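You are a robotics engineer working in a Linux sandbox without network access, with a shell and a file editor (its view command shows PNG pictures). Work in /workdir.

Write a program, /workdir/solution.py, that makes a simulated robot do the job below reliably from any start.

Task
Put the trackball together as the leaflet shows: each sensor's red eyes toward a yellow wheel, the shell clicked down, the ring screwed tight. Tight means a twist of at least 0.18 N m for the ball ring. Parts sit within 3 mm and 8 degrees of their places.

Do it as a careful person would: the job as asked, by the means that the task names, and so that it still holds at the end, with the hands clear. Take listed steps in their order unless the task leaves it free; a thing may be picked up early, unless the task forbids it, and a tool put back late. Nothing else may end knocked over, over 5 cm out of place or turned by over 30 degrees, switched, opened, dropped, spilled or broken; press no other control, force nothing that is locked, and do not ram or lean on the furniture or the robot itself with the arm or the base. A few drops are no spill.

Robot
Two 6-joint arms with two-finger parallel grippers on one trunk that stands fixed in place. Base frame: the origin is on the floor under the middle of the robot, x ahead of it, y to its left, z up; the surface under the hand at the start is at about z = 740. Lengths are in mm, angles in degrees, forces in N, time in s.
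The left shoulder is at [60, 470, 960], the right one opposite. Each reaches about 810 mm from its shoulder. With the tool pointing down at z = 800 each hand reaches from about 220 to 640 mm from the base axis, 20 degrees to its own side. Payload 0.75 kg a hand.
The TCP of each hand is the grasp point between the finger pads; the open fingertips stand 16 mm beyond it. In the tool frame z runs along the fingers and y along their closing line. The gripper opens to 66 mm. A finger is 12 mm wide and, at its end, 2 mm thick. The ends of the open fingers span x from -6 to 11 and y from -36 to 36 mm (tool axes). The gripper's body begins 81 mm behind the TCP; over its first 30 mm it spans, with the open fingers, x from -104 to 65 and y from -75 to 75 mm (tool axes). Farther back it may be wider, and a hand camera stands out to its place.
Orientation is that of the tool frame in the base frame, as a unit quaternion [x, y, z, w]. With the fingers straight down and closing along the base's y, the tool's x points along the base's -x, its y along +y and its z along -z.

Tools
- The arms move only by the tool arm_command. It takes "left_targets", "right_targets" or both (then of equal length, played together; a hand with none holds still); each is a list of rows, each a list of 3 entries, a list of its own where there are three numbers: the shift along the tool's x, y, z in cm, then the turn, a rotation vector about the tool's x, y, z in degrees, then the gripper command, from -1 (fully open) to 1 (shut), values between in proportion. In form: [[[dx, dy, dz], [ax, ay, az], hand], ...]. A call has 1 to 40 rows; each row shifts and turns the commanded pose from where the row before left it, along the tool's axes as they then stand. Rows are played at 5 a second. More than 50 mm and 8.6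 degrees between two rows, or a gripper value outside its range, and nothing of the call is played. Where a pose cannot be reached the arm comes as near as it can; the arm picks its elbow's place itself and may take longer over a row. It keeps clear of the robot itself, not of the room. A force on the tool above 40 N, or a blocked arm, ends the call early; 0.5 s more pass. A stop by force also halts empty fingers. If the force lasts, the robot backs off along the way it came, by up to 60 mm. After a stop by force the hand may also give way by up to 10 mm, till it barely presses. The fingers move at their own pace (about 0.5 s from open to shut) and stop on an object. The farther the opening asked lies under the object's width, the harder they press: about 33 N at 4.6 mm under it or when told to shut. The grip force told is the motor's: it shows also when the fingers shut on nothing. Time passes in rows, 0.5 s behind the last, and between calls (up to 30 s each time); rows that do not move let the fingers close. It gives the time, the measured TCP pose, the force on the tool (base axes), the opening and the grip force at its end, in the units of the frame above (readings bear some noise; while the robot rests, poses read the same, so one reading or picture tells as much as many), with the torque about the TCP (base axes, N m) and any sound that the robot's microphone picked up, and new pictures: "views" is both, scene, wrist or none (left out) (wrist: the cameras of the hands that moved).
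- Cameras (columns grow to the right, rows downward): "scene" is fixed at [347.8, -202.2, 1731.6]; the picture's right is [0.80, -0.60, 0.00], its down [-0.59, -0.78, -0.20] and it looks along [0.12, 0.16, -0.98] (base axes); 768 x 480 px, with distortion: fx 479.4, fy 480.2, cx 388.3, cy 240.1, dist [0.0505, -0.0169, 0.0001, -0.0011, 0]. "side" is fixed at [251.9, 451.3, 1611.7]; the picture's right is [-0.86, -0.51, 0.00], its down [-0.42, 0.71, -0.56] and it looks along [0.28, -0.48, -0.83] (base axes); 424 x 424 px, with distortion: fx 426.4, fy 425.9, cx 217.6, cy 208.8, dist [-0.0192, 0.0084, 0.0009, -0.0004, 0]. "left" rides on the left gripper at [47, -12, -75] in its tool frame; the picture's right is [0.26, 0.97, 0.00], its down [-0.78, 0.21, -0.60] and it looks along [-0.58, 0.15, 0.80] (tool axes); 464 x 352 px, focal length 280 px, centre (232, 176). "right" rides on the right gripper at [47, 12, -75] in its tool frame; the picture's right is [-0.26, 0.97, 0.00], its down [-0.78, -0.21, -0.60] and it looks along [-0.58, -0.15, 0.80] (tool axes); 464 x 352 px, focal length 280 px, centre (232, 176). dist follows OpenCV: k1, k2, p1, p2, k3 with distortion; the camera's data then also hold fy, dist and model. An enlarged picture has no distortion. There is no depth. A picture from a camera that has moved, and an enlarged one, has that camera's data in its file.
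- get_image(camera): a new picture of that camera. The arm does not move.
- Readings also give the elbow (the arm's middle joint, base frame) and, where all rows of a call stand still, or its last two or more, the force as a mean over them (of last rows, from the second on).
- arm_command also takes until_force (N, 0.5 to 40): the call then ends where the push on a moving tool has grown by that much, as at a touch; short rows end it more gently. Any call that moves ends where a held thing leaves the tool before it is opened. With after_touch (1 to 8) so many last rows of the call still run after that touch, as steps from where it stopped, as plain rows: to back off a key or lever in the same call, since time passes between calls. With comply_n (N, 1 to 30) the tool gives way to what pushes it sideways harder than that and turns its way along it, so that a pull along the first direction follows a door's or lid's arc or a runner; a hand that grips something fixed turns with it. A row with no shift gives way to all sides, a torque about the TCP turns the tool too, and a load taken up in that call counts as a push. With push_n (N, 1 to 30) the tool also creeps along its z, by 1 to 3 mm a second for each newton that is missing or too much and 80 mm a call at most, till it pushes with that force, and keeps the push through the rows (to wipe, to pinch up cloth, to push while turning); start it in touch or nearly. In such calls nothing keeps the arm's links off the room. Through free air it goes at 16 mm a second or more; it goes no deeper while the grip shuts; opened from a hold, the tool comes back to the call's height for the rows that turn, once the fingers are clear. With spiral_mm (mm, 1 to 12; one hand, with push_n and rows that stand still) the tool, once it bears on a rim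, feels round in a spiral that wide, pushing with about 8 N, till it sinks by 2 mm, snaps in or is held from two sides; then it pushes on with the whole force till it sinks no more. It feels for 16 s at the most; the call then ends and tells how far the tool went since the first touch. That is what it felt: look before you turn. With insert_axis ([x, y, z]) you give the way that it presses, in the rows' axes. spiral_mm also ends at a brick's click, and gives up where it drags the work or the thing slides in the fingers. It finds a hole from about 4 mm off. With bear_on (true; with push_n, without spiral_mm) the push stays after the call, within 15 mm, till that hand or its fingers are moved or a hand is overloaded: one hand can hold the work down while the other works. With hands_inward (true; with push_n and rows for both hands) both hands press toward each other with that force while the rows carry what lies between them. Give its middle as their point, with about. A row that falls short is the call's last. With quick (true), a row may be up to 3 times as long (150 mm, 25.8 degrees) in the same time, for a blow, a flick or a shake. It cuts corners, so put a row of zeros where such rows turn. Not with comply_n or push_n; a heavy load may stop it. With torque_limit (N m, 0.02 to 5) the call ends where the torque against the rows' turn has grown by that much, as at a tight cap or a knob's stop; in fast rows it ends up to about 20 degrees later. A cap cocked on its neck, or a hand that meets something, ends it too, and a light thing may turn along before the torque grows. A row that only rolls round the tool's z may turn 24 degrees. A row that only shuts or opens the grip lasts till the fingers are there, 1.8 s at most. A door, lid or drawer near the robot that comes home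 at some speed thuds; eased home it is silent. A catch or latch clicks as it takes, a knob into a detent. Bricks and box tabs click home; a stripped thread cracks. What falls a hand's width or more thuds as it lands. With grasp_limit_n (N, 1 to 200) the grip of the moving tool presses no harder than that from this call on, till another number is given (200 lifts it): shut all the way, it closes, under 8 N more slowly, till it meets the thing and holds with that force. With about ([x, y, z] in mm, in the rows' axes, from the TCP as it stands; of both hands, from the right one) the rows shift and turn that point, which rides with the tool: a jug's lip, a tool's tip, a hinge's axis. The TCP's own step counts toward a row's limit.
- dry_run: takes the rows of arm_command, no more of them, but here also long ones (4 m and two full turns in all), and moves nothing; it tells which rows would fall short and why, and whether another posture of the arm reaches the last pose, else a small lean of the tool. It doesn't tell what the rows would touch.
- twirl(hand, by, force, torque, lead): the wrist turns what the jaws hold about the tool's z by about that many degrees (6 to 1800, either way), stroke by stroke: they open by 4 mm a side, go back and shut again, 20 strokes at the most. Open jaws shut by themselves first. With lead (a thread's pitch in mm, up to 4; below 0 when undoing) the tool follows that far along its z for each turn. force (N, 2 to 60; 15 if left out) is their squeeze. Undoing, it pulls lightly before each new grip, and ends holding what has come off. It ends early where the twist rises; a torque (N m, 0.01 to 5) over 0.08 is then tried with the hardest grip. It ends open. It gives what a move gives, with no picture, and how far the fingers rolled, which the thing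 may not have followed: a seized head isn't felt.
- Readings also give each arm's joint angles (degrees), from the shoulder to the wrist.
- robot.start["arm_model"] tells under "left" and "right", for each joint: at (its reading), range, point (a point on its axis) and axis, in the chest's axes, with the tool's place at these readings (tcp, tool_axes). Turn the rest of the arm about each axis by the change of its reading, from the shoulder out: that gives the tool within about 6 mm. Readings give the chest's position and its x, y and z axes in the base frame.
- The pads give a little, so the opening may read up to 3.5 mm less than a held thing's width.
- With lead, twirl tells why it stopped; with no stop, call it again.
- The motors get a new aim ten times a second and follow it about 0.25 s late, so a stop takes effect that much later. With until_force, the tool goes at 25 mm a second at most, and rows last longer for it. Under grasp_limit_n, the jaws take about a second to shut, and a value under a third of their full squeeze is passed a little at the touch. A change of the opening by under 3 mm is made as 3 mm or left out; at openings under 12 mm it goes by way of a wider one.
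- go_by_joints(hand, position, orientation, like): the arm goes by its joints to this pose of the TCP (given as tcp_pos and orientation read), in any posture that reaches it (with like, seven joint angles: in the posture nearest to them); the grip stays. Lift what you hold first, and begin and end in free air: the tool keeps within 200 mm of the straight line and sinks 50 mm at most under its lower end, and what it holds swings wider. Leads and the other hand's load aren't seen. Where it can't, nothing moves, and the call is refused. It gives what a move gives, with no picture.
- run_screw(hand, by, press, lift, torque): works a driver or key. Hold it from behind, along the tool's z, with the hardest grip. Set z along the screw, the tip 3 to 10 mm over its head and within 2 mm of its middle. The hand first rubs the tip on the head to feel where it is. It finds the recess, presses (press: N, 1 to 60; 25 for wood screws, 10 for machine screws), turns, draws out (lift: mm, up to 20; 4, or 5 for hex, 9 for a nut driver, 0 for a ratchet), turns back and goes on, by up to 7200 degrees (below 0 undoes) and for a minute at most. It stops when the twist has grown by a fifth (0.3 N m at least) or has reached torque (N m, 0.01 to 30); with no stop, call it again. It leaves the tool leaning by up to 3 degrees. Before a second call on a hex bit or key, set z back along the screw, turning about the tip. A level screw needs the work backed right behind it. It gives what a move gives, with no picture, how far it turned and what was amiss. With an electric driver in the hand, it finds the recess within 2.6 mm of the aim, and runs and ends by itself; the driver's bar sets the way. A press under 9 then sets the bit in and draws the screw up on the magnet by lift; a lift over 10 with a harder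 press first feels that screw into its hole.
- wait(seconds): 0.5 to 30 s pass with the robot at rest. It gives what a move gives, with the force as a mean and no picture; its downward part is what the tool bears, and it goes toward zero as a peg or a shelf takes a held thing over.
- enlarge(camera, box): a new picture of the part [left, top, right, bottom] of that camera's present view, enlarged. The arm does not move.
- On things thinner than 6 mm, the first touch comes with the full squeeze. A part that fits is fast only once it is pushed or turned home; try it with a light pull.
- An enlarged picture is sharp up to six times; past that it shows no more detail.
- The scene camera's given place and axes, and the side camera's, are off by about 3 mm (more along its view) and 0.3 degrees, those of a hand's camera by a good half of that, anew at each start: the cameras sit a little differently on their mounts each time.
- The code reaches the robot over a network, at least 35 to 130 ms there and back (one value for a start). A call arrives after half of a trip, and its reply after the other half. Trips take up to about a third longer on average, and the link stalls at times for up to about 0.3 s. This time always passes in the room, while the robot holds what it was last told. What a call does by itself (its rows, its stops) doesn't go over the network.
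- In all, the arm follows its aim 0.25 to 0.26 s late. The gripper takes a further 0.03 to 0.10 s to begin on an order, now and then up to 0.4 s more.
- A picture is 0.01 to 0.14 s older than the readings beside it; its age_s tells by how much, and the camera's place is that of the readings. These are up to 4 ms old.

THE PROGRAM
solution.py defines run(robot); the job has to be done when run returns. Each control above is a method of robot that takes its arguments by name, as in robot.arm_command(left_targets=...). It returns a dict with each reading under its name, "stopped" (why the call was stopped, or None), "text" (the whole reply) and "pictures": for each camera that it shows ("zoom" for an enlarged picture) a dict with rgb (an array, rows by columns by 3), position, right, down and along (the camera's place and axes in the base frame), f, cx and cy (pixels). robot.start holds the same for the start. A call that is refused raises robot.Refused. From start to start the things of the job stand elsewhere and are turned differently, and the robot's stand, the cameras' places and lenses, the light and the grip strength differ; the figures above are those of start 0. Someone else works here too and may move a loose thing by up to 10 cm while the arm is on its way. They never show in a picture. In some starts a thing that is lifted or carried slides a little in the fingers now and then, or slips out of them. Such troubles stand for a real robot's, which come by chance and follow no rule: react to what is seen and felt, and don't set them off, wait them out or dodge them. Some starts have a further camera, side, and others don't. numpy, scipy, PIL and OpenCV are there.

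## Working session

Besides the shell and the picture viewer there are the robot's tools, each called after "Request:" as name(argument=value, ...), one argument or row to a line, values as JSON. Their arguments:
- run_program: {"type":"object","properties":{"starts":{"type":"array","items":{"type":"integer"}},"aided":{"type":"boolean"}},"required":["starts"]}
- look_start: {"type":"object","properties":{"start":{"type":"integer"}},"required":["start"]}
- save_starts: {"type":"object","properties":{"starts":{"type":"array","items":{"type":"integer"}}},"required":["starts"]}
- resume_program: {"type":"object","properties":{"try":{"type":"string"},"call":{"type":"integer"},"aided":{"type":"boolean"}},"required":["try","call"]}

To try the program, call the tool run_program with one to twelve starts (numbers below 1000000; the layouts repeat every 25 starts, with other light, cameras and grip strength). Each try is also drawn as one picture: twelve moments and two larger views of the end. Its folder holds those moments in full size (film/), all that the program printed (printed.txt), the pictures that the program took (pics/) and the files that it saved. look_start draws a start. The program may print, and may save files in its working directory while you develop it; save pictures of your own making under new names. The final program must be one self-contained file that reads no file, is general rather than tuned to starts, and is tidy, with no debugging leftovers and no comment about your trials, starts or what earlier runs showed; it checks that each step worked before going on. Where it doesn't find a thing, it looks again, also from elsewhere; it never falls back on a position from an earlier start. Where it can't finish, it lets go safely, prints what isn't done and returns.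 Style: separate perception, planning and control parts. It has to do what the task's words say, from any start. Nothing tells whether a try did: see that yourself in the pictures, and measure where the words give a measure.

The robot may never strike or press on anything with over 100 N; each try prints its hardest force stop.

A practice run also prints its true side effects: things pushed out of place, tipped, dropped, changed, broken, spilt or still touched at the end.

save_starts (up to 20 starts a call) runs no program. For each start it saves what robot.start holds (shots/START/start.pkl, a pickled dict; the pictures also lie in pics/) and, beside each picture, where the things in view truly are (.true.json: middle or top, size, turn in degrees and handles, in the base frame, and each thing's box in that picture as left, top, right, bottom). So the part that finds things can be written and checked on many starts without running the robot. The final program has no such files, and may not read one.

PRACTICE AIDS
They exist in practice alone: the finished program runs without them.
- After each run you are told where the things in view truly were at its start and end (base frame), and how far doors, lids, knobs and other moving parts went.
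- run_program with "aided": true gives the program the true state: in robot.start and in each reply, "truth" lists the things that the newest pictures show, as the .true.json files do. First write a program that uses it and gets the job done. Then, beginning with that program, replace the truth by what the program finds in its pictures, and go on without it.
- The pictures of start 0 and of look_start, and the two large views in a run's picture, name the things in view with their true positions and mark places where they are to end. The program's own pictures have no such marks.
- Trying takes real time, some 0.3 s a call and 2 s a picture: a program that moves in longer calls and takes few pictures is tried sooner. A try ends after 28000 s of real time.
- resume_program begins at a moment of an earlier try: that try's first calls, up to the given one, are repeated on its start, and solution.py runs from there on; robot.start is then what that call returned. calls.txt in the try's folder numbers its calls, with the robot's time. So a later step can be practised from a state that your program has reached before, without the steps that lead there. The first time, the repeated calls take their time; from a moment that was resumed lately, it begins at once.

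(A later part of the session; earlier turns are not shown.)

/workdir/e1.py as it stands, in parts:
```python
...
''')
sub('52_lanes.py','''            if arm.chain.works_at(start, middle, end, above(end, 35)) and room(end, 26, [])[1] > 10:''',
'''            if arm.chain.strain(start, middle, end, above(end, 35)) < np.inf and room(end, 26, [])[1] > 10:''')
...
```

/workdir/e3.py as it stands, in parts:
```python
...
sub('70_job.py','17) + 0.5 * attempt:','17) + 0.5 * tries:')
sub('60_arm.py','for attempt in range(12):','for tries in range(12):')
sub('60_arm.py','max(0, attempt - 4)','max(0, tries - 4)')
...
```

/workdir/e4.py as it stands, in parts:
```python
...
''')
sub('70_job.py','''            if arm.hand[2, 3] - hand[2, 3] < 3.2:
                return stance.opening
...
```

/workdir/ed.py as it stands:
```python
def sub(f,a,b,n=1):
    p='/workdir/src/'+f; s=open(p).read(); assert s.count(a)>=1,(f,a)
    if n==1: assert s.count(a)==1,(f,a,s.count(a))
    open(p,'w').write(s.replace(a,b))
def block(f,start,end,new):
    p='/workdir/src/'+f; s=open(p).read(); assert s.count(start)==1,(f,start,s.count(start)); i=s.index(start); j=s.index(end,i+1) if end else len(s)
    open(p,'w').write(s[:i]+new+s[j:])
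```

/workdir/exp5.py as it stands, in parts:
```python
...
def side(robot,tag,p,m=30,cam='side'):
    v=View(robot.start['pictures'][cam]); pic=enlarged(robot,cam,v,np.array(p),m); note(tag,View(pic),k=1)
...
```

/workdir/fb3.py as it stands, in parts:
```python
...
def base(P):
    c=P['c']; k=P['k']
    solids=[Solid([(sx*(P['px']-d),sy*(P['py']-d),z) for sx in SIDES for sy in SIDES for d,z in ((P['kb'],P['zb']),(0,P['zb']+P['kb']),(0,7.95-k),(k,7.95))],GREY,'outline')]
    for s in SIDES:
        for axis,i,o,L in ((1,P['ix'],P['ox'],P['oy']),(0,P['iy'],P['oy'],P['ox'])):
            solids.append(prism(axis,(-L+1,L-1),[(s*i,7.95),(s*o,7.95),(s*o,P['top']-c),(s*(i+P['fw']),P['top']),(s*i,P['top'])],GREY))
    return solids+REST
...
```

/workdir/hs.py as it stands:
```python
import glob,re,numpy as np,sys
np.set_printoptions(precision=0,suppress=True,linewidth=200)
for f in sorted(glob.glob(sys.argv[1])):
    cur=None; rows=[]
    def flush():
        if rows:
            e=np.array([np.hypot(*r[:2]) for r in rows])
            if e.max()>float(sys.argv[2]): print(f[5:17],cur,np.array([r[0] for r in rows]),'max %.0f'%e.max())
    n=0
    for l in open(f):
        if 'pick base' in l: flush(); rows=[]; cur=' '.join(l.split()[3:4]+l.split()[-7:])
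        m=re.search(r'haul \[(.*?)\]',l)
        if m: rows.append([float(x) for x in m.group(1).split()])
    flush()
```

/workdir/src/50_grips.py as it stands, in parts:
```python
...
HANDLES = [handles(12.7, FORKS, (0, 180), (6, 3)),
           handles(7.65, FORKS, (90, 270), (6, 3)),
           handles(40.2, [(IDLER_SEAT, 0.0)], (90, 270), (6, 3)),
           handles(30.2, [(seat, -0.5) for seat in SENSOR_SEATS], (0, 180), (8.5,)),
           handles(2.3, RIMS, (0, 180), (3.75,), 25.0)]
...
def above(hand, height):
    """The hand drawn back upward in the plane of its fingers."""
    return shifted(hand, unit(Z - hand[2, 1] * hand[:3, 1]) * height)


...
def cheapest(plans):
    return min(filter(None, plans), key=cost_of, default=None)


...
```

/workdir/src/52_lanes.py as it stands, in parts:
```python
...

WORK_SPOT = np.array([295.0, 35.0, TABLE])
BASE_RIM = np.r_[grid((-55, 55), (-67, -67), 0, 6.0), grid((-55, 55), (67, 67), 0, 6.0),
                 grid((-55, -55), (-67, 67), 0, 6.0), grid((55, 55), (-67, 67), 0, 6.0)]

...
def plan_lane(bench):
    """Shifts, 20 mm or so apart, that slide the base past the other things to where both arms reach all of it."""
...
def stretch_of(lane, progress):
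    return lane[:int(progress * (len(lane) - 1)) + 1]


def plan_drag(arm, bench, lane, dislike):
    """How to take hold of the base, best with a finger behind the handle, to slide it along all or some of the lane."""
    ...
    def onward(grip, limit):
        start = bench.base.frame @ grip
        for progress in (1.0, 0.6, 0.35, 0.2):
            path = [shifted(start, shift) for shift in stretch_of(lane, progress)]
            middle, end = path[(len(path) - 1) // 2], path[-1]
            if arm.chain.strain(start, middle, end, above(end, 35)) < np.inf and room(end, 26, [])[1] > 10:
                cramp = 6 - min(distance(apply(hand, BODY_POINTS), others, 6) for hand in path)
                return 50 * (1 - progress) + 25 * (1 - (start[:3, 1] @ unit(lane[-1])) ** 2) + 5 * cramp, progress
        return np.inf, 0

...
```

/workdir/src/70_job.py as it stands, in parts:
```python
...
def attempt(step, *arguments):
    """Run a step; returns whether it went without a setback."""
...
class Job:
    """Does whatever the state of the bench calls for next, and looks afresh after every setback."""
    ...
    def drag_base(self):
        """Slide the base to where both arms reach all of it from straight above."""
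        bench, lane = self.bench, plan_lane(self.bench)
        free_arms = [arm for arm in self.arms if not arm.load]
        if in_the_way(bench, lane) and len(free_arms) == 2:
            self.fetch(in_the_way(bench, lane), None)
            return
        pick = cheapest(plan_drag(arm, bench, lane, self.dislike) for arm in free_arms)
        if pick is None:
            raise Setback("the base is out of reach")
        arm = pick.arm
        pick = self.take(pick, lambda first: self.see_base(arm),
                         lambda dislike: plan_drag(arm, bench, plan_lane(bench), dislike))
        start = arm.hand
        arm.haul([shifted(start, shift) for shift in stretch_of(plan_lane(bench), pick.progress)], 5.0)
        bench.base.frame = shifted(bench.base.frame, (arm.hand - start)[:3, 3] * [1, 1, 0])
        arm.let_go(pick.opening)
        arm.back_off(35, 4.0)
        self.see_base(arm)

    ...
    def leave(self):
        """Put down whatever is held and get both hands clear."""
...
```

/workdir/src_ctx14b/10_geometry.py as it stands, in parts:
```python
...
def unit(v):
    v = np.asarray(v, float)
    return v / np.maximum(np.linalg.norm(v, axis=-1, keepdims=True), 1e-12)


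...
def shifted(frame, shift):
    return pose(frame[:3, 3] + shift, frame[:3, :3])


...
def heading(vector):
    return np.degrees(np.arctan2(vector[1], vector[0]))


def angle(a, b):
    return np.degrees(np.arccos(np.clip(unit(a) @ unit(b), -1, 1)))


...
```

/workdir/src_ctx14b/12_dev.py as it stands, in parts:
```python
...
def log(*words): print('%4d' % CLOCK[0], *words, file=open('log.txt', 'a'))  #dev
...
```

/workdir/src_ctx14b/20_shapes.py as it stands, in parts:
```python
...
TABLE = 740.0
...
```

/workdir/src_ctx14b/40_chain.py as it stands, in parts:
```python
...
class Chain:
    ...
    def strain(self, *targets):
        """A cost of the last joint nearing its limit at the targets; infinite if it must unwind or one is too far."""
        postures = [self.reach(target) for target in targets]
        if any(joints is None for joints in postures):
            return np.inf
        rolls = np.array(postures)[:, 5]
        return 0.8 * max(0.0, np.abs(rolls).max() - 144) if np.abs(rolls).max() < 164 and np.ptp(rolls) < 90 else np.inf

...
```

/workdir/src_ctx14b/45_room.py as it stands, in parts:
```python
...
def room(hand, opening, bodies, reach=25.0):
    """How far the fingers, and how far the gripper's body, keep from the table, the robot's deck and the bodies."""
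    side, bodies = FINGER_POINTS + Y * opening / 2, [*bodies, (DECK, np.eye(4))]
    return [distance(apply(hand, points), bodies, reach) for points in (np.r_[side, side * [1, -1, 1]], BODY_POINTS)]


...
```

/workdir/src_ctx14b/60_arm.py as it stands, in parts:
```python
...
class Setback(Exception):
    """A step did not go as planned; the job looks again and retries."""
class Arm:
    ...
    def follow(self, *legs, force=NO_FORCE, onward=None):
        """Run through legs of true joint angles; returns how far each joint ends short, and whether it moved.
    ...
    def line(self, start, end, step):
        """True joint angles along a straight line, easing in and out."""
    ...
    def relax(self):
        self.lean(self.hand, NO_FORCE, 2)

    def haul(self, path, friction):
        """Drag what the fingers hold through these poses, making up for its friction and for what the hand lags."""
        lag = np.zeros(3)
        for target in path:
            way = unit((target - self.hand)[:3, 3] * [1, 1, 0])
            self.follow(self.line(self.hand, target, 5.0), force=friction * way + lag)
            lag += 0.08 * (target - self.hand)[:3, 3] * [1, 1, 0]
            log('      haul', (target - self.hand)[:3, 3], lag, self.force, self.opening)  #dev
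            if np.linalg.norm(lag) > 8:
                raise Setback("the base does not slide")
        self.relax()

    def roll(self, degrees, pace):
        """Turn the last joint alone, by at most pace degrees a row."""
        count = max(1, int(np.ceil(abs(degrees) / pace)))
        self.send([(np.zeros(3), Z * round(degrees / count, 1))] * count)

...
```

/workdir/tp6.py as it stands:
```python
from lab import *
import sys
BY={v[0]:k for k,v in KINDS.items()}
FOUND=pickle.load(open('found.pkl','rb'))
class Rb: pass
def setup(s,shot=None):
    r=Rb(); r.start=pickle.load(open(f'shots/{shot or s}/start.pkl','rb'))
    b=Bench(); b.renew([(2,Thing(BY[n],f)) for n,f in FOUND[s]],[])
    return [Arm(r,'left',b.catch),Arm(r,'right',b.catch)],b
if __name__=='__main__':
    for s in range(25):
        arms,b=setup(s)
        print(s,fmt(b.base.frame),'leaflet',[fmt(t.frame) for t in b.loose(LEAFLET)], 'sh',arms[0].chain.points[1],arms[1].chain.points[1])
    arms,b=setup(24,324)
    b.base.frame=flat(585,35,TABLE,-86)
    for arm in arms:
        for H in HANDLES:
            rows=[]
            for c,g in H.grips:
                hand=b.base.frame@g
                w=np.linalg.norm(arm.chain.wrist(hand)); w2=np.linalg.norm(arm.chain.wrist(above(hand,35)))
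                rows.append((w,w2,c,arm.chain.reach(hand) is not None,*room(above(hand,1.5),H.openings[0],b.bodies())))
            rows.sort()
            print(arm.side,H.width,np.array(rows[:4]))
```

```bash
cd /workdir && python - <<'EOF'
from ed import *
block('60_arm.py','    def haul(self','    def roll(self','''    def haul(self, shifts, friction):
        """Drag what the fingers hold through these shifts, making up for its friction and for what the hand lags."""
        start, lag = self.hand, np.zeros(3)
        for shift, way in zip(shifts, unit(np.diff(shifts, axis=0, prepend=0))):
            target = shifted(start, shift)
            if (target - self.hand)[:3, 3] @ way > 4:
                self.follow(self.line(self.hand, target, 5.0), force=friction * way + lag)
                lag += 0.08 * (target - self.hand)[:3, 3] * [1, 1, 0]
                log('      haul', (target - self.hand)[:3, 3], lag, self.force, self.opening)  #dev
            if np.linalg.norm(lag) > 9:
                raise Setback("the base does not slide")
        self.relax()

''')
sub('70_job.py','''        arm.haul([shifted(start, shift) for shift in stretch_of(plan_lane(bench), pick.progress)], 5.0)
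''','''        arm.haul(stretch_of(plan_lane(bench), pick.progress), 4.0)
''')
EOF
cat > exp_rim.py <<'EOF'
def run(robot):
    if int(robot.start['left_tcp_pos'][0] * 10) % 3 == 0:
        del HANDLES[:-1]
    job = Job(robot)
    sure = False
    for k in range(7):
        if job.bench.base is not None and sure and np.linalg.norm((job.bench.neck - WORK_SPOT)[:2]) <= 45:
            break
        sure = (sure or attempt(job.regroup)) and attempt(job.advance)
    print('neck', job.bench.neck, heading(job.bench.base.frame[:3, 0]))
    job.leave()
EOF
python mk.py exp_rim.py
```

```text
(no output)
```

Request:
run_program(
  starts=[324,325,407,44,132,157,219,143,410,315],
)

```text
start 324: the program ran to its end; ended at 174 s after 100 calls; force stops 0; side effects: none; picture: runs/068_start324/film.png
truly, at the start (base frame, mm): trackball base middle [530.0, 14.0, 752.0], turned -85.0 degrees; encoder roller middle [539.0, 216.0, 758.0], turned -40.0 degrees; sensor board middle [545.0, 148.0, 762.0], turned -97.0 degrees; encoder roller middle [442.0, 308.0, 748.0], turned 38.0 degrees; sensor board middle [472.0, 157.0, 762.0], turned -97.0 degrees; idler roller middle [555.0, 283.0, 756.0], turned -23.0 degrees; tracker ball middle [545.0, -274.0, 773.0], turned -93.0 degrees; trackball shell middle [474.0, -133.0, 766.0], turned 79.0 degrees; ball ring middle [440.0, -276.0, 755.0], turned 170.0 degrees; shell holder middle [513.0, -201.0, 754.0], turned -93.0 degrees; roller holder middle [520.0, 204.0, 754.0], turned -97.0 degrees
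truly, at the end (base frame, mm): trackball base middle [294.0, 29.0, 752.0], turned -82.0 degrees; encoder roller middle [300.0, 235.0, 748.0], turned 0.0 degrees; sensor board middle [545.0, 148.0, 762.0], turned -97.0 degrees; encoder roller middle [442.0, 308.0, 748.0], turned 38.0 degrees; sensor board middle [472.0, 157.0, 762.0], turned -97.0 degrees; idler roller middle [555.0, 283.0, 756.0], turned -23.0 degrees; tracker ball middle [545.0, -274.0, 773.0], turned -93.0 degrees; trackball shell middle [474.0, -133.0, 766.0], turned 79.0 degrees; ball ring middle [440.0, -276.0, 755.0], turned 170.0 degrees
Setback: the left arm fell short.
neck [304.81  29.39 740.01] -81.71957220886257

start 325: the program ran to its end; ended at 75 s after 46 calls; force stops 0; side effects: none; picture: runs/068_start325/film.png
truly, at the start (base frame, mm): trackball base middle [450.0, 11.0, 752.0], turned 162.0 degrees; encoder roller middle [482.0, 124.0, 748.0], turned 6.0 degrees; sensor board middle [552.0, 168.0, 762.0], turned -90.0 degrees; encoder roller middle [488.0, 211.0, 758.0], turned -23.0 degrees; sensor board middle [478.0, 168.0, 762.0], turned -90.0 degrees; idler roller middle [505.0, 353.0, 746.0], turned -20.0 degrees; tracker ball middle [557.0, -292.0, 773.0], turned -93.0 degrees; trackball shell middle [521.0, -172.0, 766.0], turned -93.0 degrees; ball ring middle [491.0, -312.0, 755.0], turned 76.0 degrees; shell holder middle [525.0, -218.0, 754.0], turned -93.0 degrees; roller holder middle [520.0, 220.0, 754.0], turned -90.0 degrees
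truly, at the end (base frame, mm): trackball base middle [304.0, 39.0, 752.0], turned 172.0 degrees; encoder roller middle [482.0, 124.0, 748.0], turned 6.0 degrees; sensor board middle [552.0, 168.0, 762.0], turned -90.0 degrees; encoder roller middle [488.0, 211.0, 758.0], turned -23.0 degrees; sensor board middle [478.0, 168.0, 762.0], turned -90.0 degrees; idler roller middle [505.0, 353.0, 746.0], turned -20.0 degrees; tracker ball middle [557.0, -292.0, 773.0], turned -93.0 degrees; trackball shell middle [521.0, -172.0, 766.0], turned -93.0 degrees; ball ring middle [491.0, -312.0, 755.0], turned 76.0 degrees
neck [303.3   28.38 739.89] 172.21996716183213

start 407: the program ran to its end; ended at 120 s after 71 calls; force stops 0; side effects: none; picture: runs/068_start407/film.png
truly, at the start (base frame, mm): trackball base middle [551.0, -22.0, 752.0], turned -98.0 degrees; encoder roller middle [582.0, 232.0, 758.0], turned 88.0 degrees; sensor board middle [552.0, 118.0, 762.0], turned -90.0 degrees; encoder roller middle [518.0, 208.0, 763.0], turned -90.0 degrees; sensor board middle [478.0, 118.0, 762.0], turned -90.0 degrees; idler roller middle [440.0, 75.0, 751.0], turned 65.0 degrees; tracker ball middle [567.0, -313.0, 773.0], turned -77.0 degrees; trackball shell middle [478.0, -202.0, 766.0], turned 152.0 degrees; ball ring middle [445.0, -354.0, 753.0], turned -5.0 degrees; shell holder middle [516.0, -251.0, 754.0], turned -77.0 degrees; roller holder middle [520.0, 170.0, 754.0], turned -90.0 degrees
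truly, at the end (base frame, mm): trackball base middle [294.0, 28.0, 752.0], turned -106.0 degrees; encoder roller middle [582.0, 232.0, 758.0], turned 88.0 degrees; sensor board middle [552.0, 118.0, 762.0], turned -90.0 degrees; encoder roller middle [518.0, 208.0, 763.0], turned -90.0 degrees; sensor board middle [478.0, 118.0, 762.0], turned -90.0 degrees; idler roller middle [440.0, 75.0, 751.0], turned 65.0 degrees; tracker ball middle [567.0, -313.0, 773.0], turned -77.0 degrees; trackball shell middle [478.0, -202.0, 766.0], turned 152.0 degrees; ball ring middle [445.0, -354.0, 753.0], turned -5.0 degrees
neck [299.95  29.99 740.2 ] -105.38125962106135

start 44: the program ran to its end; ended at 109 s after 63 calls; force stops 0; side effects: none; picture: runs/068_start44/film.png
truly, at the start (base frame, mm): trackball base middle [569.0, -24.0, 752.0], turned 103.0 degrees; encoder roller middle [453.0, 281.0, 748.0], turned -5.0 degrees; sensor board middle [573.0, 120.0, 762.0], turned -80.0 degrees; encoder roller middle [505.0, 143.0, 758.0], turned -161.0 degrees; sensor board middle [500.0, 107.0, 762.0], turned -80.0 degrees; idler roller middle [534.0, 56.0, 746.0], turned -27.0 degrees; tracker ball middle [566.0, -293.0, 769.0], turned 5.0 degrees; trackball shell middle [494.0, -179.0, 766.0], turned 76.0 degrees; ball ring middle [465.0, -348.0, 755.0], turned -138.0 degrees; roller holder middle [532.0, 166.0, 754.0], turned -80.0 degrees; shell holder middle [520.0, -250.0, 754.0], turned -90.0 degrees
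truly, at the end (base frame, mm): trackball base middle [300.0, 35.0, 752.0], turned 96.0 degrees; encoder roller middle [453.0, 281.0, 748.0], turned -5.0 degrees; sensor board middle [573.0, 120.0, 762.0], turned -80.0 degrees; encoder roller middle [505.0, 143.0, 758.0], turned -161.0 degrees; sensor board middle [500.0, 107.0, 762.0], turned -80.0 degrees; idler roller middle [534.0, 56.0, 746.0], turned -27.0 degrees; tracker ball middle [566.0, -293.0, 769.0], turned 5.0 degrees; trackball shell middle [494.0, -179.0, 766.0], turned 76.0 degrees; ball ring middle [465.0, -348.0, 755.0], turned -138.0 degrees
Setback: the base is not where it was.
neck [293.59  35.08 739.89] 96.3727881681687

start 132: the program ran to its end; ended at 115 s after 68 calls; force stops 0; side effects: none; picture: runs/068_start132/film.png
truly, at the start (base frame, mm): trackball base middle [551.0, -22.0, 752.0], turned -98.0 degrees; encoder roller middle [582.0, 232.0, 758.0], turned 88.0 degrees; sensor board middle [552.0, 118.0, 762.0], turned -90.0 degrees; encoder roller middle [518.0, 208.0, 763.0], turned -90.0 degrees; sensor board middle [478.0, 118.0, 762.0], turned -90.0 degrees; idler roller middle [440.0, 75.0, 751.0], turned 65.0 degrees; tracker ball middle [567.0, -313.0, 773.0], turned -77.0 degrees; trackball shell middle [478.0, -202.0, 766.0], turned 152.0 degrees; ball ring middle [445.0, -354.0, 753.0], turned -5.0 degrees; shell holder middle [516.0, -251.0, 754.0], turned -77.0 degrees; roller holder middle [520.0, 170.0, 754.0], turned -90.0 degrees
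truly, at the end (base frame, mm): trackball base middle [284.0, 33.0, 752.0], turned -102.0 degrees; encoder roller middle [582.0, 232.0, 758.0], turned 88.0 degrees; sensor board middle [552.0, 118.0, 762.0], turned -90.0 degrees; encoder roller middle [518.0, 208.0, 763.0], turned -90.0 degrees; sensor board middle [478.0, 118.0, 762.0], turned -90.0 degrees; idler roller middle [440.0, 75.0, 751.0], turned 65.0 degrees; tracker ball middle [567.0, -313.0, 773.0], turned -77.0 degrees; trackball shell middle [478.0, -202.0, 766.0], turned 152.0 degrees; ball ring middle [445.0, -354.0, 753.0], turned -5.0 degrees
neck [293.31  29.53 740.18] -102.93730016834829

start 157: the program ran to its end; ended at 112 s after 69 calls; force stops 0; side effects: none; picture: runs/068_start157/film.png
truly, at the start (base frame, mm): trackball base middle [551.0, -22.0, 752.0], turned -98.0 degrees; encoder roller middle [582.0, 232.0, 758.0], turned 88.0 degrees; sensor board middle [552.0, 118.0, 762.0], turned -90.0 degrees; encoder roller middle [518.0, 208.0, 763.0], turned -90.0 degrees; sensor board middle [478.0, 118.0, 762.0], turned -90.0 degrees; idler roller middle [440.0, 75.0, 751.0], turned 65.0 degrees; tracker ball middle [567.0, -313.0, 773.0], turned -77.0 degrees; trackball shell middle [478.0, -202.0, 766.0], turned 152.0 degrees; ball ring middle [445.0, -354.0, 753.0], turned -5.0 degrees; shell holder middle [516.0, -251.0, 754.0], turned -77.0 degrees; roller holder middle [520.0, 170.0, 754.0], turned -90.0 degrees
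truly, at the end (base frame, mm): trackball base middle [280.0, 35.0, 752.0], turned -103.0 degrees; encoder roller middle [582.0, 232.0, 758.0], turned 88.0 degrees; sensor board middle [552.0, 118.0, 762.0], turned -90.0 degrees; encoder roller middle [518.0, 208.0, 763.0], turned -90.0 degrees; sensor board middle [478.0, 118.0, 762.0], turned -90.0 degrees; idler roller middle [440.0, 75.0, 751.0], turned 65.0 degrees; tracker ball middle [567.0, -313.0, 773.0], turned -77.0 degrees; trackball shell middle [478.0, -202.0, 766.0], turned 152.0 degrees; ball ring middle [445.0, -354.0, 753.0], turned -5.0 degrees
neck [290.05  32.05 740.17] -103.22898713024607

start 219: the program ran to its end; ended at 85 s after 52 calls; force stops 0; side effects: none; picture: runs/068_start219/film.png
truly, at the start (base frame, mm): trackball base middle [569.0, -24.0, 752.0], turned 103.0 degrees; encoder roller middle [453.0, 281.0, 748.0], turned -5.0 degrees; sensor board middle [573.0, 120.0, 762.0], turned -80.0 degrees; encoder roller middle [505.0, 143.0, 758.0], turned -161.0 degrees; sensor board middle [500.0, 107.0, 762.0], turned -80.0 degrees; idler roller middle [534.0, 56.0, 746.0], turned -27.0 degrees; tracker ball middle [566.0, -293.0, 769.0], turned 5.0 degrees; trackball shell middle [494.0, -179.0, 766.0], turned 76.0 degrees; ball ring middle [465.0, -348.0, 755.0], turned -138.0 degrees; shell holder middle [520.0, -250.0, 754.0], turned -90.0 degrees; roller holder middle [532.0, 166.0, 754.0], turned -80.0 degrees
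truly, at the end (base frame, mm): trackball base middle [308.0, 34.0, 752.0], turned 100.0 degrees; encoder roller middle [453.0, 281.0, 748.0], turned -5.0 degrees; sensor board middle [573.0, 120.0, 762.0], turned -80.0 degrees; encoder roller middle [505.0, 143.0, 758.0], turned -161.0 degrees; sensor board middle [500.0, 107.0, 762.0], turned -80.0 degrees; idler roller middle [534.0, 56.0, 746.0], turned -27.0 degrees; tracker ball middle [566.0, -293.0, 769.0], turned 5.0 degrees; trackball shell middle [494.0, -179.0, 766.0], turned 76.0 degrees; ball ring middle [465.0, -348.0, 755.0], turned -138.0 degrees
neck [299.03  32.7  739.86] 100.00761712302868

start 143: the program ran to its end; ended at 85 s after 53 calls; force stops 0; side effects: none; picture: runs/068_start143/film.png
truly, at the start (base frame, mm): trackball base middle [534.0, 30.0, 752.0], turned -91.0 degrees; encoder roller middle [427.0, 199.0, 758.0], turned -175.0 degrees; sensor board middle [537.0, 168.0, 762.0], turned -83.0 degrees; encoder roller middle [607.0, 140.0, 748.0], turned 102.0 degrees; sensor board middle [463.0, 159.0, 762.0], turned -83.0 degrees; idler roller middle [440.0, 247.0, 763.0], turned -83.0 degrees; tracker ball middle [531.0, -259.0, 769.0], turned -101.0 degrees; trackball shell middle [477.0, -141.0, 766.0], turned 65.0 degrees; ball ring middle [455.0, -286.0, 755.0], turned 72.0 degrees; shell holder middle [518.0, -189.0, 754.0], turned -77.0 degrees; roller holder middle [498.0, 216.0, 754.0], turned -83.0 degrees
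truly, at the end (base frame, mm): trackball base middle [299.0, 25.0, 752.0], turned -78.0 degrees; encoder roller middle [427.0, 199.0, 758.0], turned -175.0 degrees; sensor board middle [537.0, 168.0, 762.0], turned -83.0 degrees; encoder roller middle [607.0, 140.0, 748.0], turned 102.0 degrees; sensor board middle [463.0, 159.0, 762.0], turned -83.0 degrees; idler roller middle [440.0, 247.0, 763.0], turned -83.0 degrees; tracker ball middle [531.0, -259.0, 769.0], turned -101.0 degrees; trackball shell middle [477.0, -141.0, 766.0], turned 65.0 degrees; ball ring middle [455.0, -286.0, 755.0], turned 72.0 degrees; roller holder middle [498.0, 216.0, 754.0], turned -83.0 degrees
neck [308.49  24.69 740.07] -78.45266224441666

start 410: the program ran to its end; ended at 207 s after 115 calls; force stops 0; side effects: none; picture: runs/068_start410/film.png
truly, at the start (base frame, mm): trackball base middle [578.0, 31.0, 752.0], turned -35.0 degrees; encoder roller middle [564.0, 258.0, 758.0], turned 23.0 degrees; sensor board middle [552.0, 167.0, 762.0], turned -90.0 degrees; encoder roller middle [535.0, 338.0, 748.0], turned -164.0 degrees; sensor board middle [478.0, 167.0, 762.0], turned -90.0 degrees; idler roller middle [492.0, 207.0, 756.0], turned -161.0 degrees; tracker ball middle [568.0, -304.0, 772.0], turned 141.0 degrees; trackball shell middle [514.0, -171.0, 766.0], turned -96.0 degrees; ball ring middle [446.0, -317.0, 755.0], turned -155.0 degrees; roller holder middle [520.0, 220.0, 754.0], turned -90.0 degrees; shell holder middle [516.0, -217.0, 754.0], turned -96.0 degrees; trackball leaflet middle [790.0, 95.0, 873.0], turned -94.0 degrees
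truly, at the end (base frame, mm): trackball base middle [299.0, 12.0, 752.0], turned -17.0 degrees; encoder roller middle [564.0, 258.0, 758.0], turned 23.0 degrees; sensor board middle [552.0, 167.0, 762.0], turned -90.0 degrees; encoder roller middle [535.0, 338.0, 748.0], turned -164.0 degrees; sensor board middle [478.0, 167.0, 762.0], turned -90.0 degrees; idler roller middle [492.0, 207.0, 756.0], turned -161.0 degrees; tracker ball middle [568.0, -304.0, 772.0], turned 141.0 degrees; trackball shell middle [514.0, -171.0, 766.0], turned -96.0 degrees; ball ring middle [446.0, -317.0, 755.0], turned -155.0 degrees
Setback: the grip on the base failed.
Setback: the left arm was stopped in row 6 (left hand): the held thing left the tool; the commanded pose is now the measured one.
neck [299.18  26.28 739.83] -16.41373925777591

start 315: the program ran to its end; ended at 199 s after 110 calls; force stops 0; side effects: none; picture: runs/068_start315/film.png
truly, at the start (base frame, mm): trackball base middle [473.0, 28.0, 752.0], turned 142.0 degrees; encoder roller middle [561.0, 362.0, 748.0], turned -25.0 degrees; sensor board middle [576.0, 165.0, 762.0], turned -91.0 degrees; encoder roller middle [412.0, 233.0, 748.0], turned 67.0 degrees; sensor board middle [502.0, 166.0, 762.0], turned -91.0 degrees; idler roller middle [514.0, 253.0, 756.0], turned -37.0 degrees; tracker ball middle [606.0, -318.0, 769.0], turned -55.0 degrees; trackball shell middle [485.0, -164.0, 766.0], turned -14.0 degrees; ball ring middle [483.0, -296.0, 754.0], turned -13.0 degrees; shell holder middle [564.0, -207.0, 754.0], turned -91.0 degrees; roller holder middle [545.0, 218.0, 754.0], turned -91.0 degrees
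truly, at the end (base frame, mm): trackball base middle [303.0, 41.0, 752.0], turned 153.0 degrees; encoder roller middle [561.0, 362.0, 748.0], turned -25.0 degrees; sensor board middle [576.0, 165.0, 762.0], turned -91.0 degrees; encoder roller middle [412.0, 233.0, 748.0], turned 67.0 degrees; sensor board middle [502.0, 166.0, 762.0], turned -91.0 degrees; idler roller middle [514.0, 253.0, 756.0], turned -37.0 degrees; tracker ball middle [606.0, -318.0, 769.0], turned -55.0 degrees; trackball shell middle [485.0, -164.0, 766.0], turned -14.0 degrees; ball ring middle [483.0, -296.0, 754.0], turned -13.0 degrees
Setback: the base is not where it was.
Setback: the grip on the base failed.
neck [296.55  26.75 739.92] 152.96153858231176
```

```bash
cd /workdir && python hs.py 'runs/068_*/log.txt' 0; for s in 324 410 315; do echo == $s; grep -vE "try|sink|haul|settled|joint|elbow|right_|chest|left_" runs/068_start$s/log.txt | cut -c1-260; done
```

```text
068_start132 right w 2.3 15.3 prog 0.6 tilt 10 [ 2. -0. -1. -2. -0. -1.  1.  0.  2.] max 2
068_start132 right w 12.7 25.7 prog 1.0 tilt 0 [  3.  15.  -9. -11.  -3.   3.] max 18
068_start143 left w 7.65 20.65 prog 1.0 tilt 18 [-0. -0. -0. -0.  1.  2.  1.  0. -1.  0.  1.  3.  0. -1.] max 3
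068_start157 right w 2.3 15.3 prog 0.6 tilt 10 [ 2.  2.  0. -0. -2. -2.  1.  1. -1.] max 2
068_start157 right w 2.3 15.3 prog 1.0 tilt 0 [ 4.  6.  2. -1. -6.  1.  1.] max 8
068_start219 right w 12.7 25.7 prog 1.0 tilt 30 [-2. -1. -1. -0.  1.  2.  1.  2.  1.  4.  7.  9. -7. -6. -3.] max 10
068_start315 right w 2.3 15.3 prog 0.6 tilt 18 [-0. -2. -0. -1. -1. -1. -1. -0.] max 2
068_start315 left w 12.7 25.7 prog 1.0 tilt 0 [ 2.  3.  1.  2.  0. -0. -1.] max 3
068_start324 left w 2.3 15.3 prog 1.0 tilt 0 [ 2.  2.  1.  1. -2. -0. -0.  1.  0. -0.  1. -1.  1.] max 3
068_start325 left w 30.2 39.2 prog 1.0 tilt 0 [ 2.  2.  0. -1. -2. -1.  0.  1. -1.] max 3
068_start407 right w 2.3 15.3 prog 0.6 tilt 10 [ 2.  2. -1. -1. -1. -2. -1.  0. -2.] max 3
068_start407 right w 2.3 15.3 prog 1.0 tilt 0 [ 4.  5.  2. -1.  1. -1. -2.] max 6
068_start410 left w 2.3 15.3 prog 0.6 tilt 18 [-1. -1. -0.  0.  1.] max 2
068_start410 left w 12.7 25.7 prog 1.0 tilt 10 [ 2.  0. -2. -1. -2.  0. -0. -0. -1. -2. -2.] max 3
068_start44/ right w 12.7 25.7 prog 1.0 tilt 10 [ 1.  1.  1.  0.  1. -1.  0. -0. -2.  0.  1.  2.] max 3
== 324
   3 mount left 0.82 (3.69 0.23 -7.12 | 0.1 0.0 -0.1)
   8 mount right 0.88 (2.82 1.07 -1.70 | -0.3 -0.1 0.2)
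  10 survey scene shell(468 -132 748;79)3.7 base(524 14 740;-86)2.2 leaflet(686 -49 740;-95)2.1 roller h(516 203 739;-98)1.7 shell ho(506 -199 738;-93)3.3 ball(539 -275 768;1)2.5 ring(435 -275 750;0)1.9 encoder (438 306 748;37)1.7 encoder (535 214 758;-43)1.6 
  25   see#1 base r30 s0.81 l0.92 /6 n364 (-2.09 5.16 -2.48 | -0.0 -0.3 0.7)
  25    base [525.8 14.2 740.0 | 0.0 -0.0 yaw -85.6] [ 0.42 -0.22 -0.09 -0.21  0.56 -0.23]
  25 pick base left [525.8 14.2 740.0 | 0.0 -0.0 yaw -85.6] cost 49 w 2.3 15.3 prog 1.0 tilt 0
  29   see#2 base r12 s0.75 l0.88 /3 n328 (0.23 0.34 -0.29 | 0.2 0.4 -0.1)
  29    base [526.3 13.6 739.9 | -0.2 0.1 yaw -85.7] [ 0.36 -0.24 -0.08 -0.01  0.48 -0.3 ]
  51    at (1.06 -0.10 -1.02 | 0.3 0.2 0.0)
  53    width 1.8
  78 time_s: 78.1
left hand out of reach, approached as far as the arm can: row 4 (row 4: the arm would meet the robot's body; short by 5.0 mm and 1.0 degrees)
  78 Setback: the left arm fell short.
  91 survey scene shell(468 -132 748;79)3.7 base(290 30 740;-82)2.1 leaflet(686 -46 740;-95)2.1 roller h(516 203 739;-98)1.7 shell ho(506 -199 738;-93)3.3 ball(540 -275 768;1)2.5 ring(435 -275 748;9)1.9 encoder (438 306 748;37)1.7 encoder (535 214 758;-43)1.6 
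 104   see#3 base r30 s0.78 l1.00 /3 n343 (1.42 1.68 0.16 | -0.7 0.2 0.2)
 104    base [292.4 27.6 740.0 | -0.0 -0.1 yaw -81.7] [ 0.67 -0.4   0.24 -0.64 -0.06  0.02]
 113   see#4 roller holder r16 s0.72 l0.97 /2 n330 (2.83 3.83 -0.24 | -0.3 0.9 0.1)
 113   see#5 encoder roller r18 s0.88 l0.78 /5 n387 (2.93 1.33 -0.23 | -1.3 5.2 2.4)
 113 pick encoder roller left [537.7 213.3 757.4 | -5.3 0.1 yaw -40.6] cost 15 w 12.0 24 prog 1 tilt 5
 116   see#6 encoder roller r6 s0.81 l0.71 /1 n362 (0.35 0.22 0.66 | -1.1 0.3 0.1)
 130    at (1.16 0.33 0.10 | -0.2 -0.1 0.1)
 132    width 10.7
 135    lifted [ 0.3   0.45 -2.57] [ 0.8 -0.4 -4.3]
 135   see#7 encoder roller r5 s0.86 l0.82 /1 n305 (0.86 0.15 0.81 | -0.7 0.1 -0.1)
 144 lay down encoder roller [295.4 236.9 747.2 | -0.1 -0.0 yaw -179.9]
== 410
   3 mount left 0.85 (1.70 -1.46 -4.29 | -0.0 -0.1 -0.0)
   8 mount right 0.79 (0.73 -1.96 2.25 | 0.0 -0.1 0.3)
  10 survey scene shell(503 -166 748;-96)4.5 base(568 37 740;-35)2.3 leaflet(683 113 740;-94)1.9 roller h(509 226 739;-90)1.8 shell ho(505 -211 739;-96)4.0 ball(558 -299 768;-4)2.5 ring(434 -312 749;-0)2.3 encoder (524 345 749;-161)1.7 encoder (553 265 757;22)
  26   see#1 base r30 s0.75 l0.67 /6 n345 (12.22 -0.73 -2.36 | -0.8 1.1 2.5)
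  26    base [576.5 29.6 740.0 | -0.2 0.0 yaw -35.0] [-0.06 -0.47  0.6   0.37  0.26 -3.04]
  26 pick base left [576.5 29.6 740.0 | -0.2 0.0 yaw -35.0] cost 101 w 30.2 43.2 prog 0.6 tilt 18
  37   see#2 base r12 s0.87 l0.78 /2 n390 (-0.26 2.27 -1.38 | -0.1 0.3 0.1)
  37    base [578.8 29.8 740.0 | -0.1 -0.0 yaw -34.8] [ 0.06 -0.49  0.53  0.22 -0.08 -2.71]
  48    width 43.6
  48 Setback: the grip on the base failed.
  58 survey scene shell(503 -166 748;-96)4.5 base(568 37 740;-35)2.2 leaflet(683 113 740;-94)1.9 roller h(509 226 739;-90)1.8 shell ho(505 -211 739;-96)3.9 ball(558 -299 768;-2)2.5 ring(434 -312 749;-0)2.2 encoder (524 345 749;-161)1.7 encoder (553 265 757;22)
  73   see#3 base r30 s0.77 l0.64 /6 n350 (13.14 -1.68 0.92 | 0.0 0.1 0.1)
  73    base [576.2 30.5 740.0 | -0.2 0.0 yaw -35.2] [-0.1  -0.82  1.34  0.55 -0.17 -3.45]
  73 pick base left [576.2 30.5 740.0 | -0.2 0.0 yaw -35.2] cost 116 w 2.3 15.3 prog 0.6 tilt 18
  84   see#4 base r12 s0.83 l1.00 /1 n375 (-0.73 1.26 -1.41 | -0.1 0.1 -0.2)
  84    base [577.3 30.9 739.9 | -0.0 -0.0 yaw -35.3] [-0.04 -0.88  1.28  0.47 -0.33 -3.25]
 101    at (-1.19 0.04 -0.15 | 0.1 -0.2 0.0)
 102    width 1.7
 114 Setback: the left arm was stopped in row 6 (left hand): the held thing left the tool; the commanded pose is now the measured one.
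 125 survey scene shell(503 -166 748;-96)4.5 base(480 31 740;-20)2.1 leaflet(683 113 740;-94)1.9 roller h(509 226 739;-90)1.8 shell ho(505 -211 739;-96)4.0 ball(558 -299 768;-2)2.5 ring(434 -312 748;6)2.2 encoder (524 345 749;-161)1.7 encoder (553 265 758;22)1
 143   see#5 base r30 s0.84 l0.90 /6 n363 (10.79 -3.02 -1.00 | -0.1 0.3 -0.3)
 143    base [488.1 24.3 740.0 | -0.2 0.1 yaw -20.2] [ 0.19 -1.24  1.81  0.27 -0.56 -2.71]
 143 pick base left [488.1 24.3 740.0 | -0.2 0.1 yaw -20.2] cost 19 w 12.7 25.7 prog 1.0 tilt 10
 147   see#6 base r12 s0.78 l0.99 /1 n344 (-0.57 -0.04 0.18 | 0.0 -0.1 0.1)
 147    base [487.8 24.2 740.1 | -0.1 0.0 yaw -20.2] [ 0.18 -1.22  1.82  0.27 -0.66 -2.73]
 169    at (0.74 0.35 0.01 | -0.1 0.3 0.0)
 171    width 12.5
 198   see#7 base r12 s0.79 l1.00 /2 n357 (2.68 0.39 -1.40 | 0.1 -0.0 3.7)
 198    base [295.7 14.3 739.8 | 0.0 0.0 yaw -16.4] [ 0.19 -1.28  1.69  0.31 -0.61 -2.71]
== 315
   3 mount left 0.86 (-0.21 -1.69 0.22 | 0.1 -0.1 -0.0)
   8 mount right 0.87 (2.46 0.91 0.05 | -0.2 -0.1 0.2)
  10 survey scene shell(486 -164 748;-14)3.9 base(473 30 740;142)2.3 leaflet(689 -10 740;-92)1.7 roller h(544 219 740;-91)1.7 shell ho(564 -207 740;-90)3.4 ball(609 -321 760;-0)2.5 ring(483 -296 749;-4)2.0 ring(598 -279 750;5)0.4 encoder (560 365 748;-26)1.7 e
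  27   see#1 base r30 s0.28 l0.71 /6 n133 (-22.34 -23.23 -3.57 | -1.9 3.8 14.6)
  27 Setback: the base is not where it was.
  38 survey scene shell(486 -164 748;-14)3.9 base(542 18 740;154)2.1 leaflet(689 -10 740;-92)1.7 roller h(544 219 740;-91)1.7 shell ho(564 -207 740;-90)3.4 ball(609 -321 760;-1)2.5 ring(483 -296 749;-5)2.0 ring(600 -279 751;4)0.4 encoder (560 365 748;-26)1.7 e
  53   see#2 base r30 s0.78 l0.89 /4 n351 (0.85 -4.74 4.07 | -2.0 0.5 1.3)
  53    base [539.7 15.0 740.1 | -0.0 -0.1 yaw 154.2] [-0.03  0.04 -0.09 -0.98  1.74  1.75]
  53 pick base right [539.7 15.0 740.1 | -0.0 -0.1 yaw 154.2] cost 63 w 7.65 20.65 prog 0.6 tilt 24
  56   see#3 base r12 s0.74 l1.00 /1 n343 (-0.11 0.15 0.42 | -0.1 0.1 -0.0)
  56    base [539.2 14.4 740.1 | -0.1 -0.1 yaw 154.2] [-0.04  0.07 -0.13 -0.98  1.92  1.8 ]
  76    width 20.8
  76 Setback: the grip on the base failed.
  86 survey scene shell(486 -164 748;-14)3.9 base(542 18 740;154)2.1 leaflet(689 -10 740;-92)1.7 roller h(544 219 740;-91)1.7 shell ho(564 -207 740;-90)3.4 ball(609 -321 760;-0)2.5 ring(483 -296 749;-5)2.0 ring(600 -279 750;8)0.4 encoder (560 365 748;-26)1.7 e
 101   see#4 base r30 s0.85 l1.00 /4 n389 (0.89 3.80 -0.45 | -0.1 -0.0 0.4)
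 101    base [539.5 15.2 740.0 | -0.0 -0.1 yaw 154.0] [ 0.02  0.16 -0.42 -1.15  2.13  2.24]
 101 pick base right [539.5 15.2 740.0 | -0.0 -0.1 yaw 154.0] cost 75 w 2.3 15.3 prog 0.6 tilt 18
 105   see#5 base r12 s0.76 l1.00 /3 n356 (-0.15 0.08 0.12 | 0.1 -0.1 0.0)
 105    base [539.7 15.0 740.0 | 0.0 0.0 yaw 154.0] [ 0.03  0.17 -0.41 -1.18  2.1   2.24]
 116    at (0.01 0.52 0.06 | -0.1 0.2 0.0)
 118    width 1.8
 139   see#6 base r12 s0.78 l1.00 /2 n367 (-1.89 1.40 -0.01 | -0.0 0.0 -2.7)
 139    base [404.7 26.6 740.0 | 0.0 0.0 yaw 151.4] [ 0.03  0.17 -0.41 -1.2   2.1   2.24]
 158   see#7 base r30 s0.77 l0.94 /3 n346 (-2.98 -2.35 -3.37 | -1.3 0.4 -1.0)
 158    base [405.5 24.5 740.1 | 0.0 -0.1 yaw 151.3] [-0.24 -0.31 -0.02  1.33  0.24  0.32]
 158 pick base left [405.5 24.5 740.1 | 0.0 -0.1 yaw 151.3] cost 5 w 12.7 25.7 prog 1.0 tilt 0
 162   see#8 base r12 s0.82 l0.90 /1 n367 (-0.11 0.23 -0.05 | 0.1 0.0 0.0)
 162    base [405.5 24.3 740.0 | 0.0 0.0 yaw 151.3] [-0.23 -0.31 -0.02  1.31  0.24  0.34]
 169    at (2.19 -1.47 0.71 | 0.2 0.4 0.1)
 170    width 12.4
 189   see#9 base r12 s0.80 l0.96 /2 n357 (-0.53 0.94 -0.66 | -0.2 -0.2 1.6)
 189    base [302.2 37.9 739.9 | 0.1 -0.0 yaw 153.0] [-0.23 -0.35 -0.06  1.31  0.14  0.32]
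```

```bash
cd /workdir && sed -n '/ 37    base/,/ 48 Setback/p' runs/068_start410/log.txt | cut -c1-200;  sed -n '/ 56    base/,/ 76 Setback/p' runs/068_start315/log.txt | cut -c1-200; grep -c "grip on the base failed" runs/0[4-6][0-9]_*/printed.txt | grep -v ":0"
```

```text
  37    base [578.8 29.8 740.0 | -0.1 -0.0 yaw -34.8] [ 0.06 -0.49  0.53  0.22 -0.08 -2.71]
  39       try [ 0.84 -0.44  1.42] q [37.78 57.49 52.19 -1.24 52.05  6.36] dq [-0.06 -0.28  0.37  0.15 -0.55  0.07] on [ 0.    1.18  0.06 -0.02 -1.24  0.03] sag [ 0.01  0.58 -0.94 -0.04  0.05  0.02] [
  41       try [0.55 0.12 1.12] q [37.81 57.43 52.35 -1.45 52.03  6.13] dq [-0.03 -0.33  0.53 -0.06 -0.57 -0.17] on [ 0.    1.18  0.06 -0.02 -1.24  0.03] sag [ 0.01  0.65 -1.04 -0.03  0.15  0.05] [ 2.
  41    settled 2 (-0.71 0.42 -0.94 | -0.0 -0.4 0.2)
  43       sink (-0.58 0.43 -6.21 | -0.1 0.2 0.2) lag -3.0 [-11.    9.4   2.1]
  44       sink (-0.89 0.65 -4.34 | -0.1 0.1 0.2) lag -0.7 [-5.9  4.6  2.2]
  46       sink (-1.56 0.56 -4.04 | 0.0 -0.1 0.1) lag 3.2 [-12.9  10.9   7. ]
  48       sink (-1.91 0.57 -3.93 | 0.0 -0.1 0.1) lag 7.2 [-9.3  7.5 11. ]
  48    width 43.6
  48 Setback: the grip on the base failed.
  56    base [539.2 14.4 740.1 | -0.1 -0.1 yaw 154.2] [-0.04  0.07 -0.13 -0.98  1.92  1.8 ]
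  59       try [-0.94  0.29 -0.24] q [ 42.54  56.84  54.36  12.92  45.22 -30.18] dq [ 0.04  0.07 -0.15  0.09  0.3  -0.16] on [-0.    1.22 -0.01  0.24 -1.19 -0.35] sag [ 0.    0.53 -0.5   0.09 -0.16 -0
  61       try [-0.88  0.11 -2.44] q [ 42.54  56.77  55.05  13.02  44.26 -30.28] dq [ 0.05  0.    0.54  0.19 -0.66 -0.27] on [-0.    1.22 -0.01  0.24 -1.19 -0.35] sag [ 0.    0.53 -0.6   0.06 -0.07 -0
  63       try [-0.92 -0.73 -0.94] q [ 42.51  56.73  54.72  12.82  44.97 -30.1 ] dq [ 0.01 -0.04  0.21 -0.01  0.05 -0.09] on [-0.    1.22 -0.01  0.24 -1.19 -0.35] sag [ 0.    0.54 -0.63  0.07 -0.07 -0
  65       try [-0.05 -0.63 -1.94] q [ 42.47  56.75  54.96  12.87  44.38 -30.25] dq [-0.02 -0.01  0.45  0.04 -0.54 -0.23] on [-0.    1.22 -0.01  0.24 -1.19 -0.35] sag [ 0.    0.54 -0.71  0.07  0.01 -0
  67       try [-1.09 -0.61 -0.94] q [ 42.54  56.64  54.91  12.78  44.76 -30.01] dq [ 0.05 -0.13  0.41 -0.05 -0.17  0.  ] on [-0.    1.22 -0.01  0.24 -1.19 -0.35] sag [ 0.    0.56 -0.77  0.07  0.03 -0
  69       try [1.03 0.82 2.65] q [ 42.5   56.54  54.53  12.82  44.73 -29.9 ] dq [ 0.   -0.23  0.03 -0.01 -0.2   0.11] on [-0.    1.22 -0.01  0.24 -1.19 -0.35] sag [ 0.    0.6  -0.78  0.07  0.06 -0.05
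  71       try [-0.31  0.21  0.86] q [ 42.5   56.75  54.34  12.91  45.22 -30.2 ] dq [-0.   -0.02 -0.16  0.08  0.3  -0.19] on [-0.    1.22 -0.01  0.24 -1.19 -0.35] sag [ 0.    0.6  -0.78  0.07  0.02 -0
  71    settled 7 (-0.40 0.37 -0.76 | -0.1 0.1 -0.2)
  72       sink (-3.41 0.50 -8.18 | -0.1 0.2 0.1) lag 0.0 [-6.8 -6.1  3.2]
  74       sink (-4.71 -0.06 -6.72 | -0.0 -0.3 0.1) lag 3.2 [-2.1 -0.9  2.7]
  76       sink (-4.18 -0.09 -5.20 | -0.0 -0.3 0.1) lag 5.6 [-6.1 -6.   6.5]
  76    width 20.8
  76 Setback: the grip on the base failed.
runs/048_start147/printed.txt:1
runs/049_start22/printed.txt:1
runs/053_start44/printed.txt:2
runs/054_start229/printed.txt:1
runs/055_start308/printed.txt:1
runs/056_start310/printed.txt:1
runs/068_start315/printed.txt:1
runs/068_start410/printed.txt:1
```

```bash
cd /workdir && python - <<'EOF'
from ed import *
sub('52_lanes.py','''            if arm.chain.strain(start, middle, end, above(end, 35)) < np.inf and room(end, 26, [])[1] > 10:
''','''            clear_of_robot = end[0, 3] > NEAREST_X and room(end, 26, [])[1] > 10
            if clear_of_robot and arm.chain.strain(start, middle, end, above(end, 35)) < np.inf:
''')
sub('52_lanes.py','''WORK_SPOT = np.array([295.0, 35.0, TABLE])
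''','''WORK_SPOT = np.array([295.0, 35.0, TABLE])
NEAREST_X = 250.0
''')
EOF
export OMP_NUM_THREADS=1 OPENBLAS_NUM_THREADS=1
cat > tp10.py <<'EOF'
from tp6 import *
for s in range(25):
    arms,b=setup(s); out=[]
    for k in range(5):
        if np.linalg.norm((b.neck-WORK_SPOT)[:2])<=45: break
        lane=plan_lane(b)
        p=cheapest(plan_drag(a,b,lane,lambda h:0) for a in arms)
        if p is None: out.append(None); break
        hand=b.base.frame@p.offset
        out.append((p.arm.side[0],p.handling.width,round(p.cost),p.progress,round(angle(hand[:3,2],-Z))))
        b.base.frame=shifted(b.base.frame,stretch_of(lane,p.progress)[-1])
    print(s,out)
EOF
python tp10.py; python build.py && python lint.py
```

```text
0 [('l', 30.2, 16, 1.0, 0)]
1 [('l', 7.65, 18, 1.0, 10)]
2 [('l', 7.65, 24, 1.0, 10)]
3 [('l', 7.65, 34, 1.0, 18)]
4 [('r', 7.65, 32, 1.0, 18)]
5 [('r', 7.65, 26, 1.0, 18)]
6 [('r', 12.7, 30, 1.0, 24)]
7 [('r', 2.3, 73, 0.6, 10), ('r', 12.7, 4, 1.0, 0)]
8 [('r', 12.7, 21, 1.0, 10)]
9 [('l', 7.65, 51, 1.0, 24)]
10 [('l', 30.2, 94, 0.6, 18), ('l', 12.7, 2, 1.0, 0)]
11 [('l', 7.65, 28, 1.0, 10)]
12 [('l', 7.65, 34, 1.0, 18)]
13 [('r', 7.65, 70, 0.6, 30), ('r', 12.7, 7, 1.0, 0)]
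14 [('l', 7.65, 35, 1.0, 18)]
15 [('l', 12.7, 25, 1.0, 24)]
16 [('l', 40.2, 30, 1.0, 18)]
17 [('l', 2.3, 42, 1.0, 0)]
18 [('l', 7.65, 35, 1.0, 18)]
19 [('r', 7.65, 81, 0.6, 30), ('r', 12.7, 2, 1.0, 0)]
20 [('l', 7.65, 10, 1.0, 0)]
21 [('l', 7.65, 14, 1.0, 10)]
22 [('l', 7.65, 41, 1.0, 18)]
23 [('l', 12.7, 24, 1.0, 0)]
24 [('l', 7.65, 59, 0.6, 18), ('l', 12.7, 9, 1.0, 0)]
2391 lines dev
unused local onward {'limit'}
2391 lines; over 120 : 7 max 224
```

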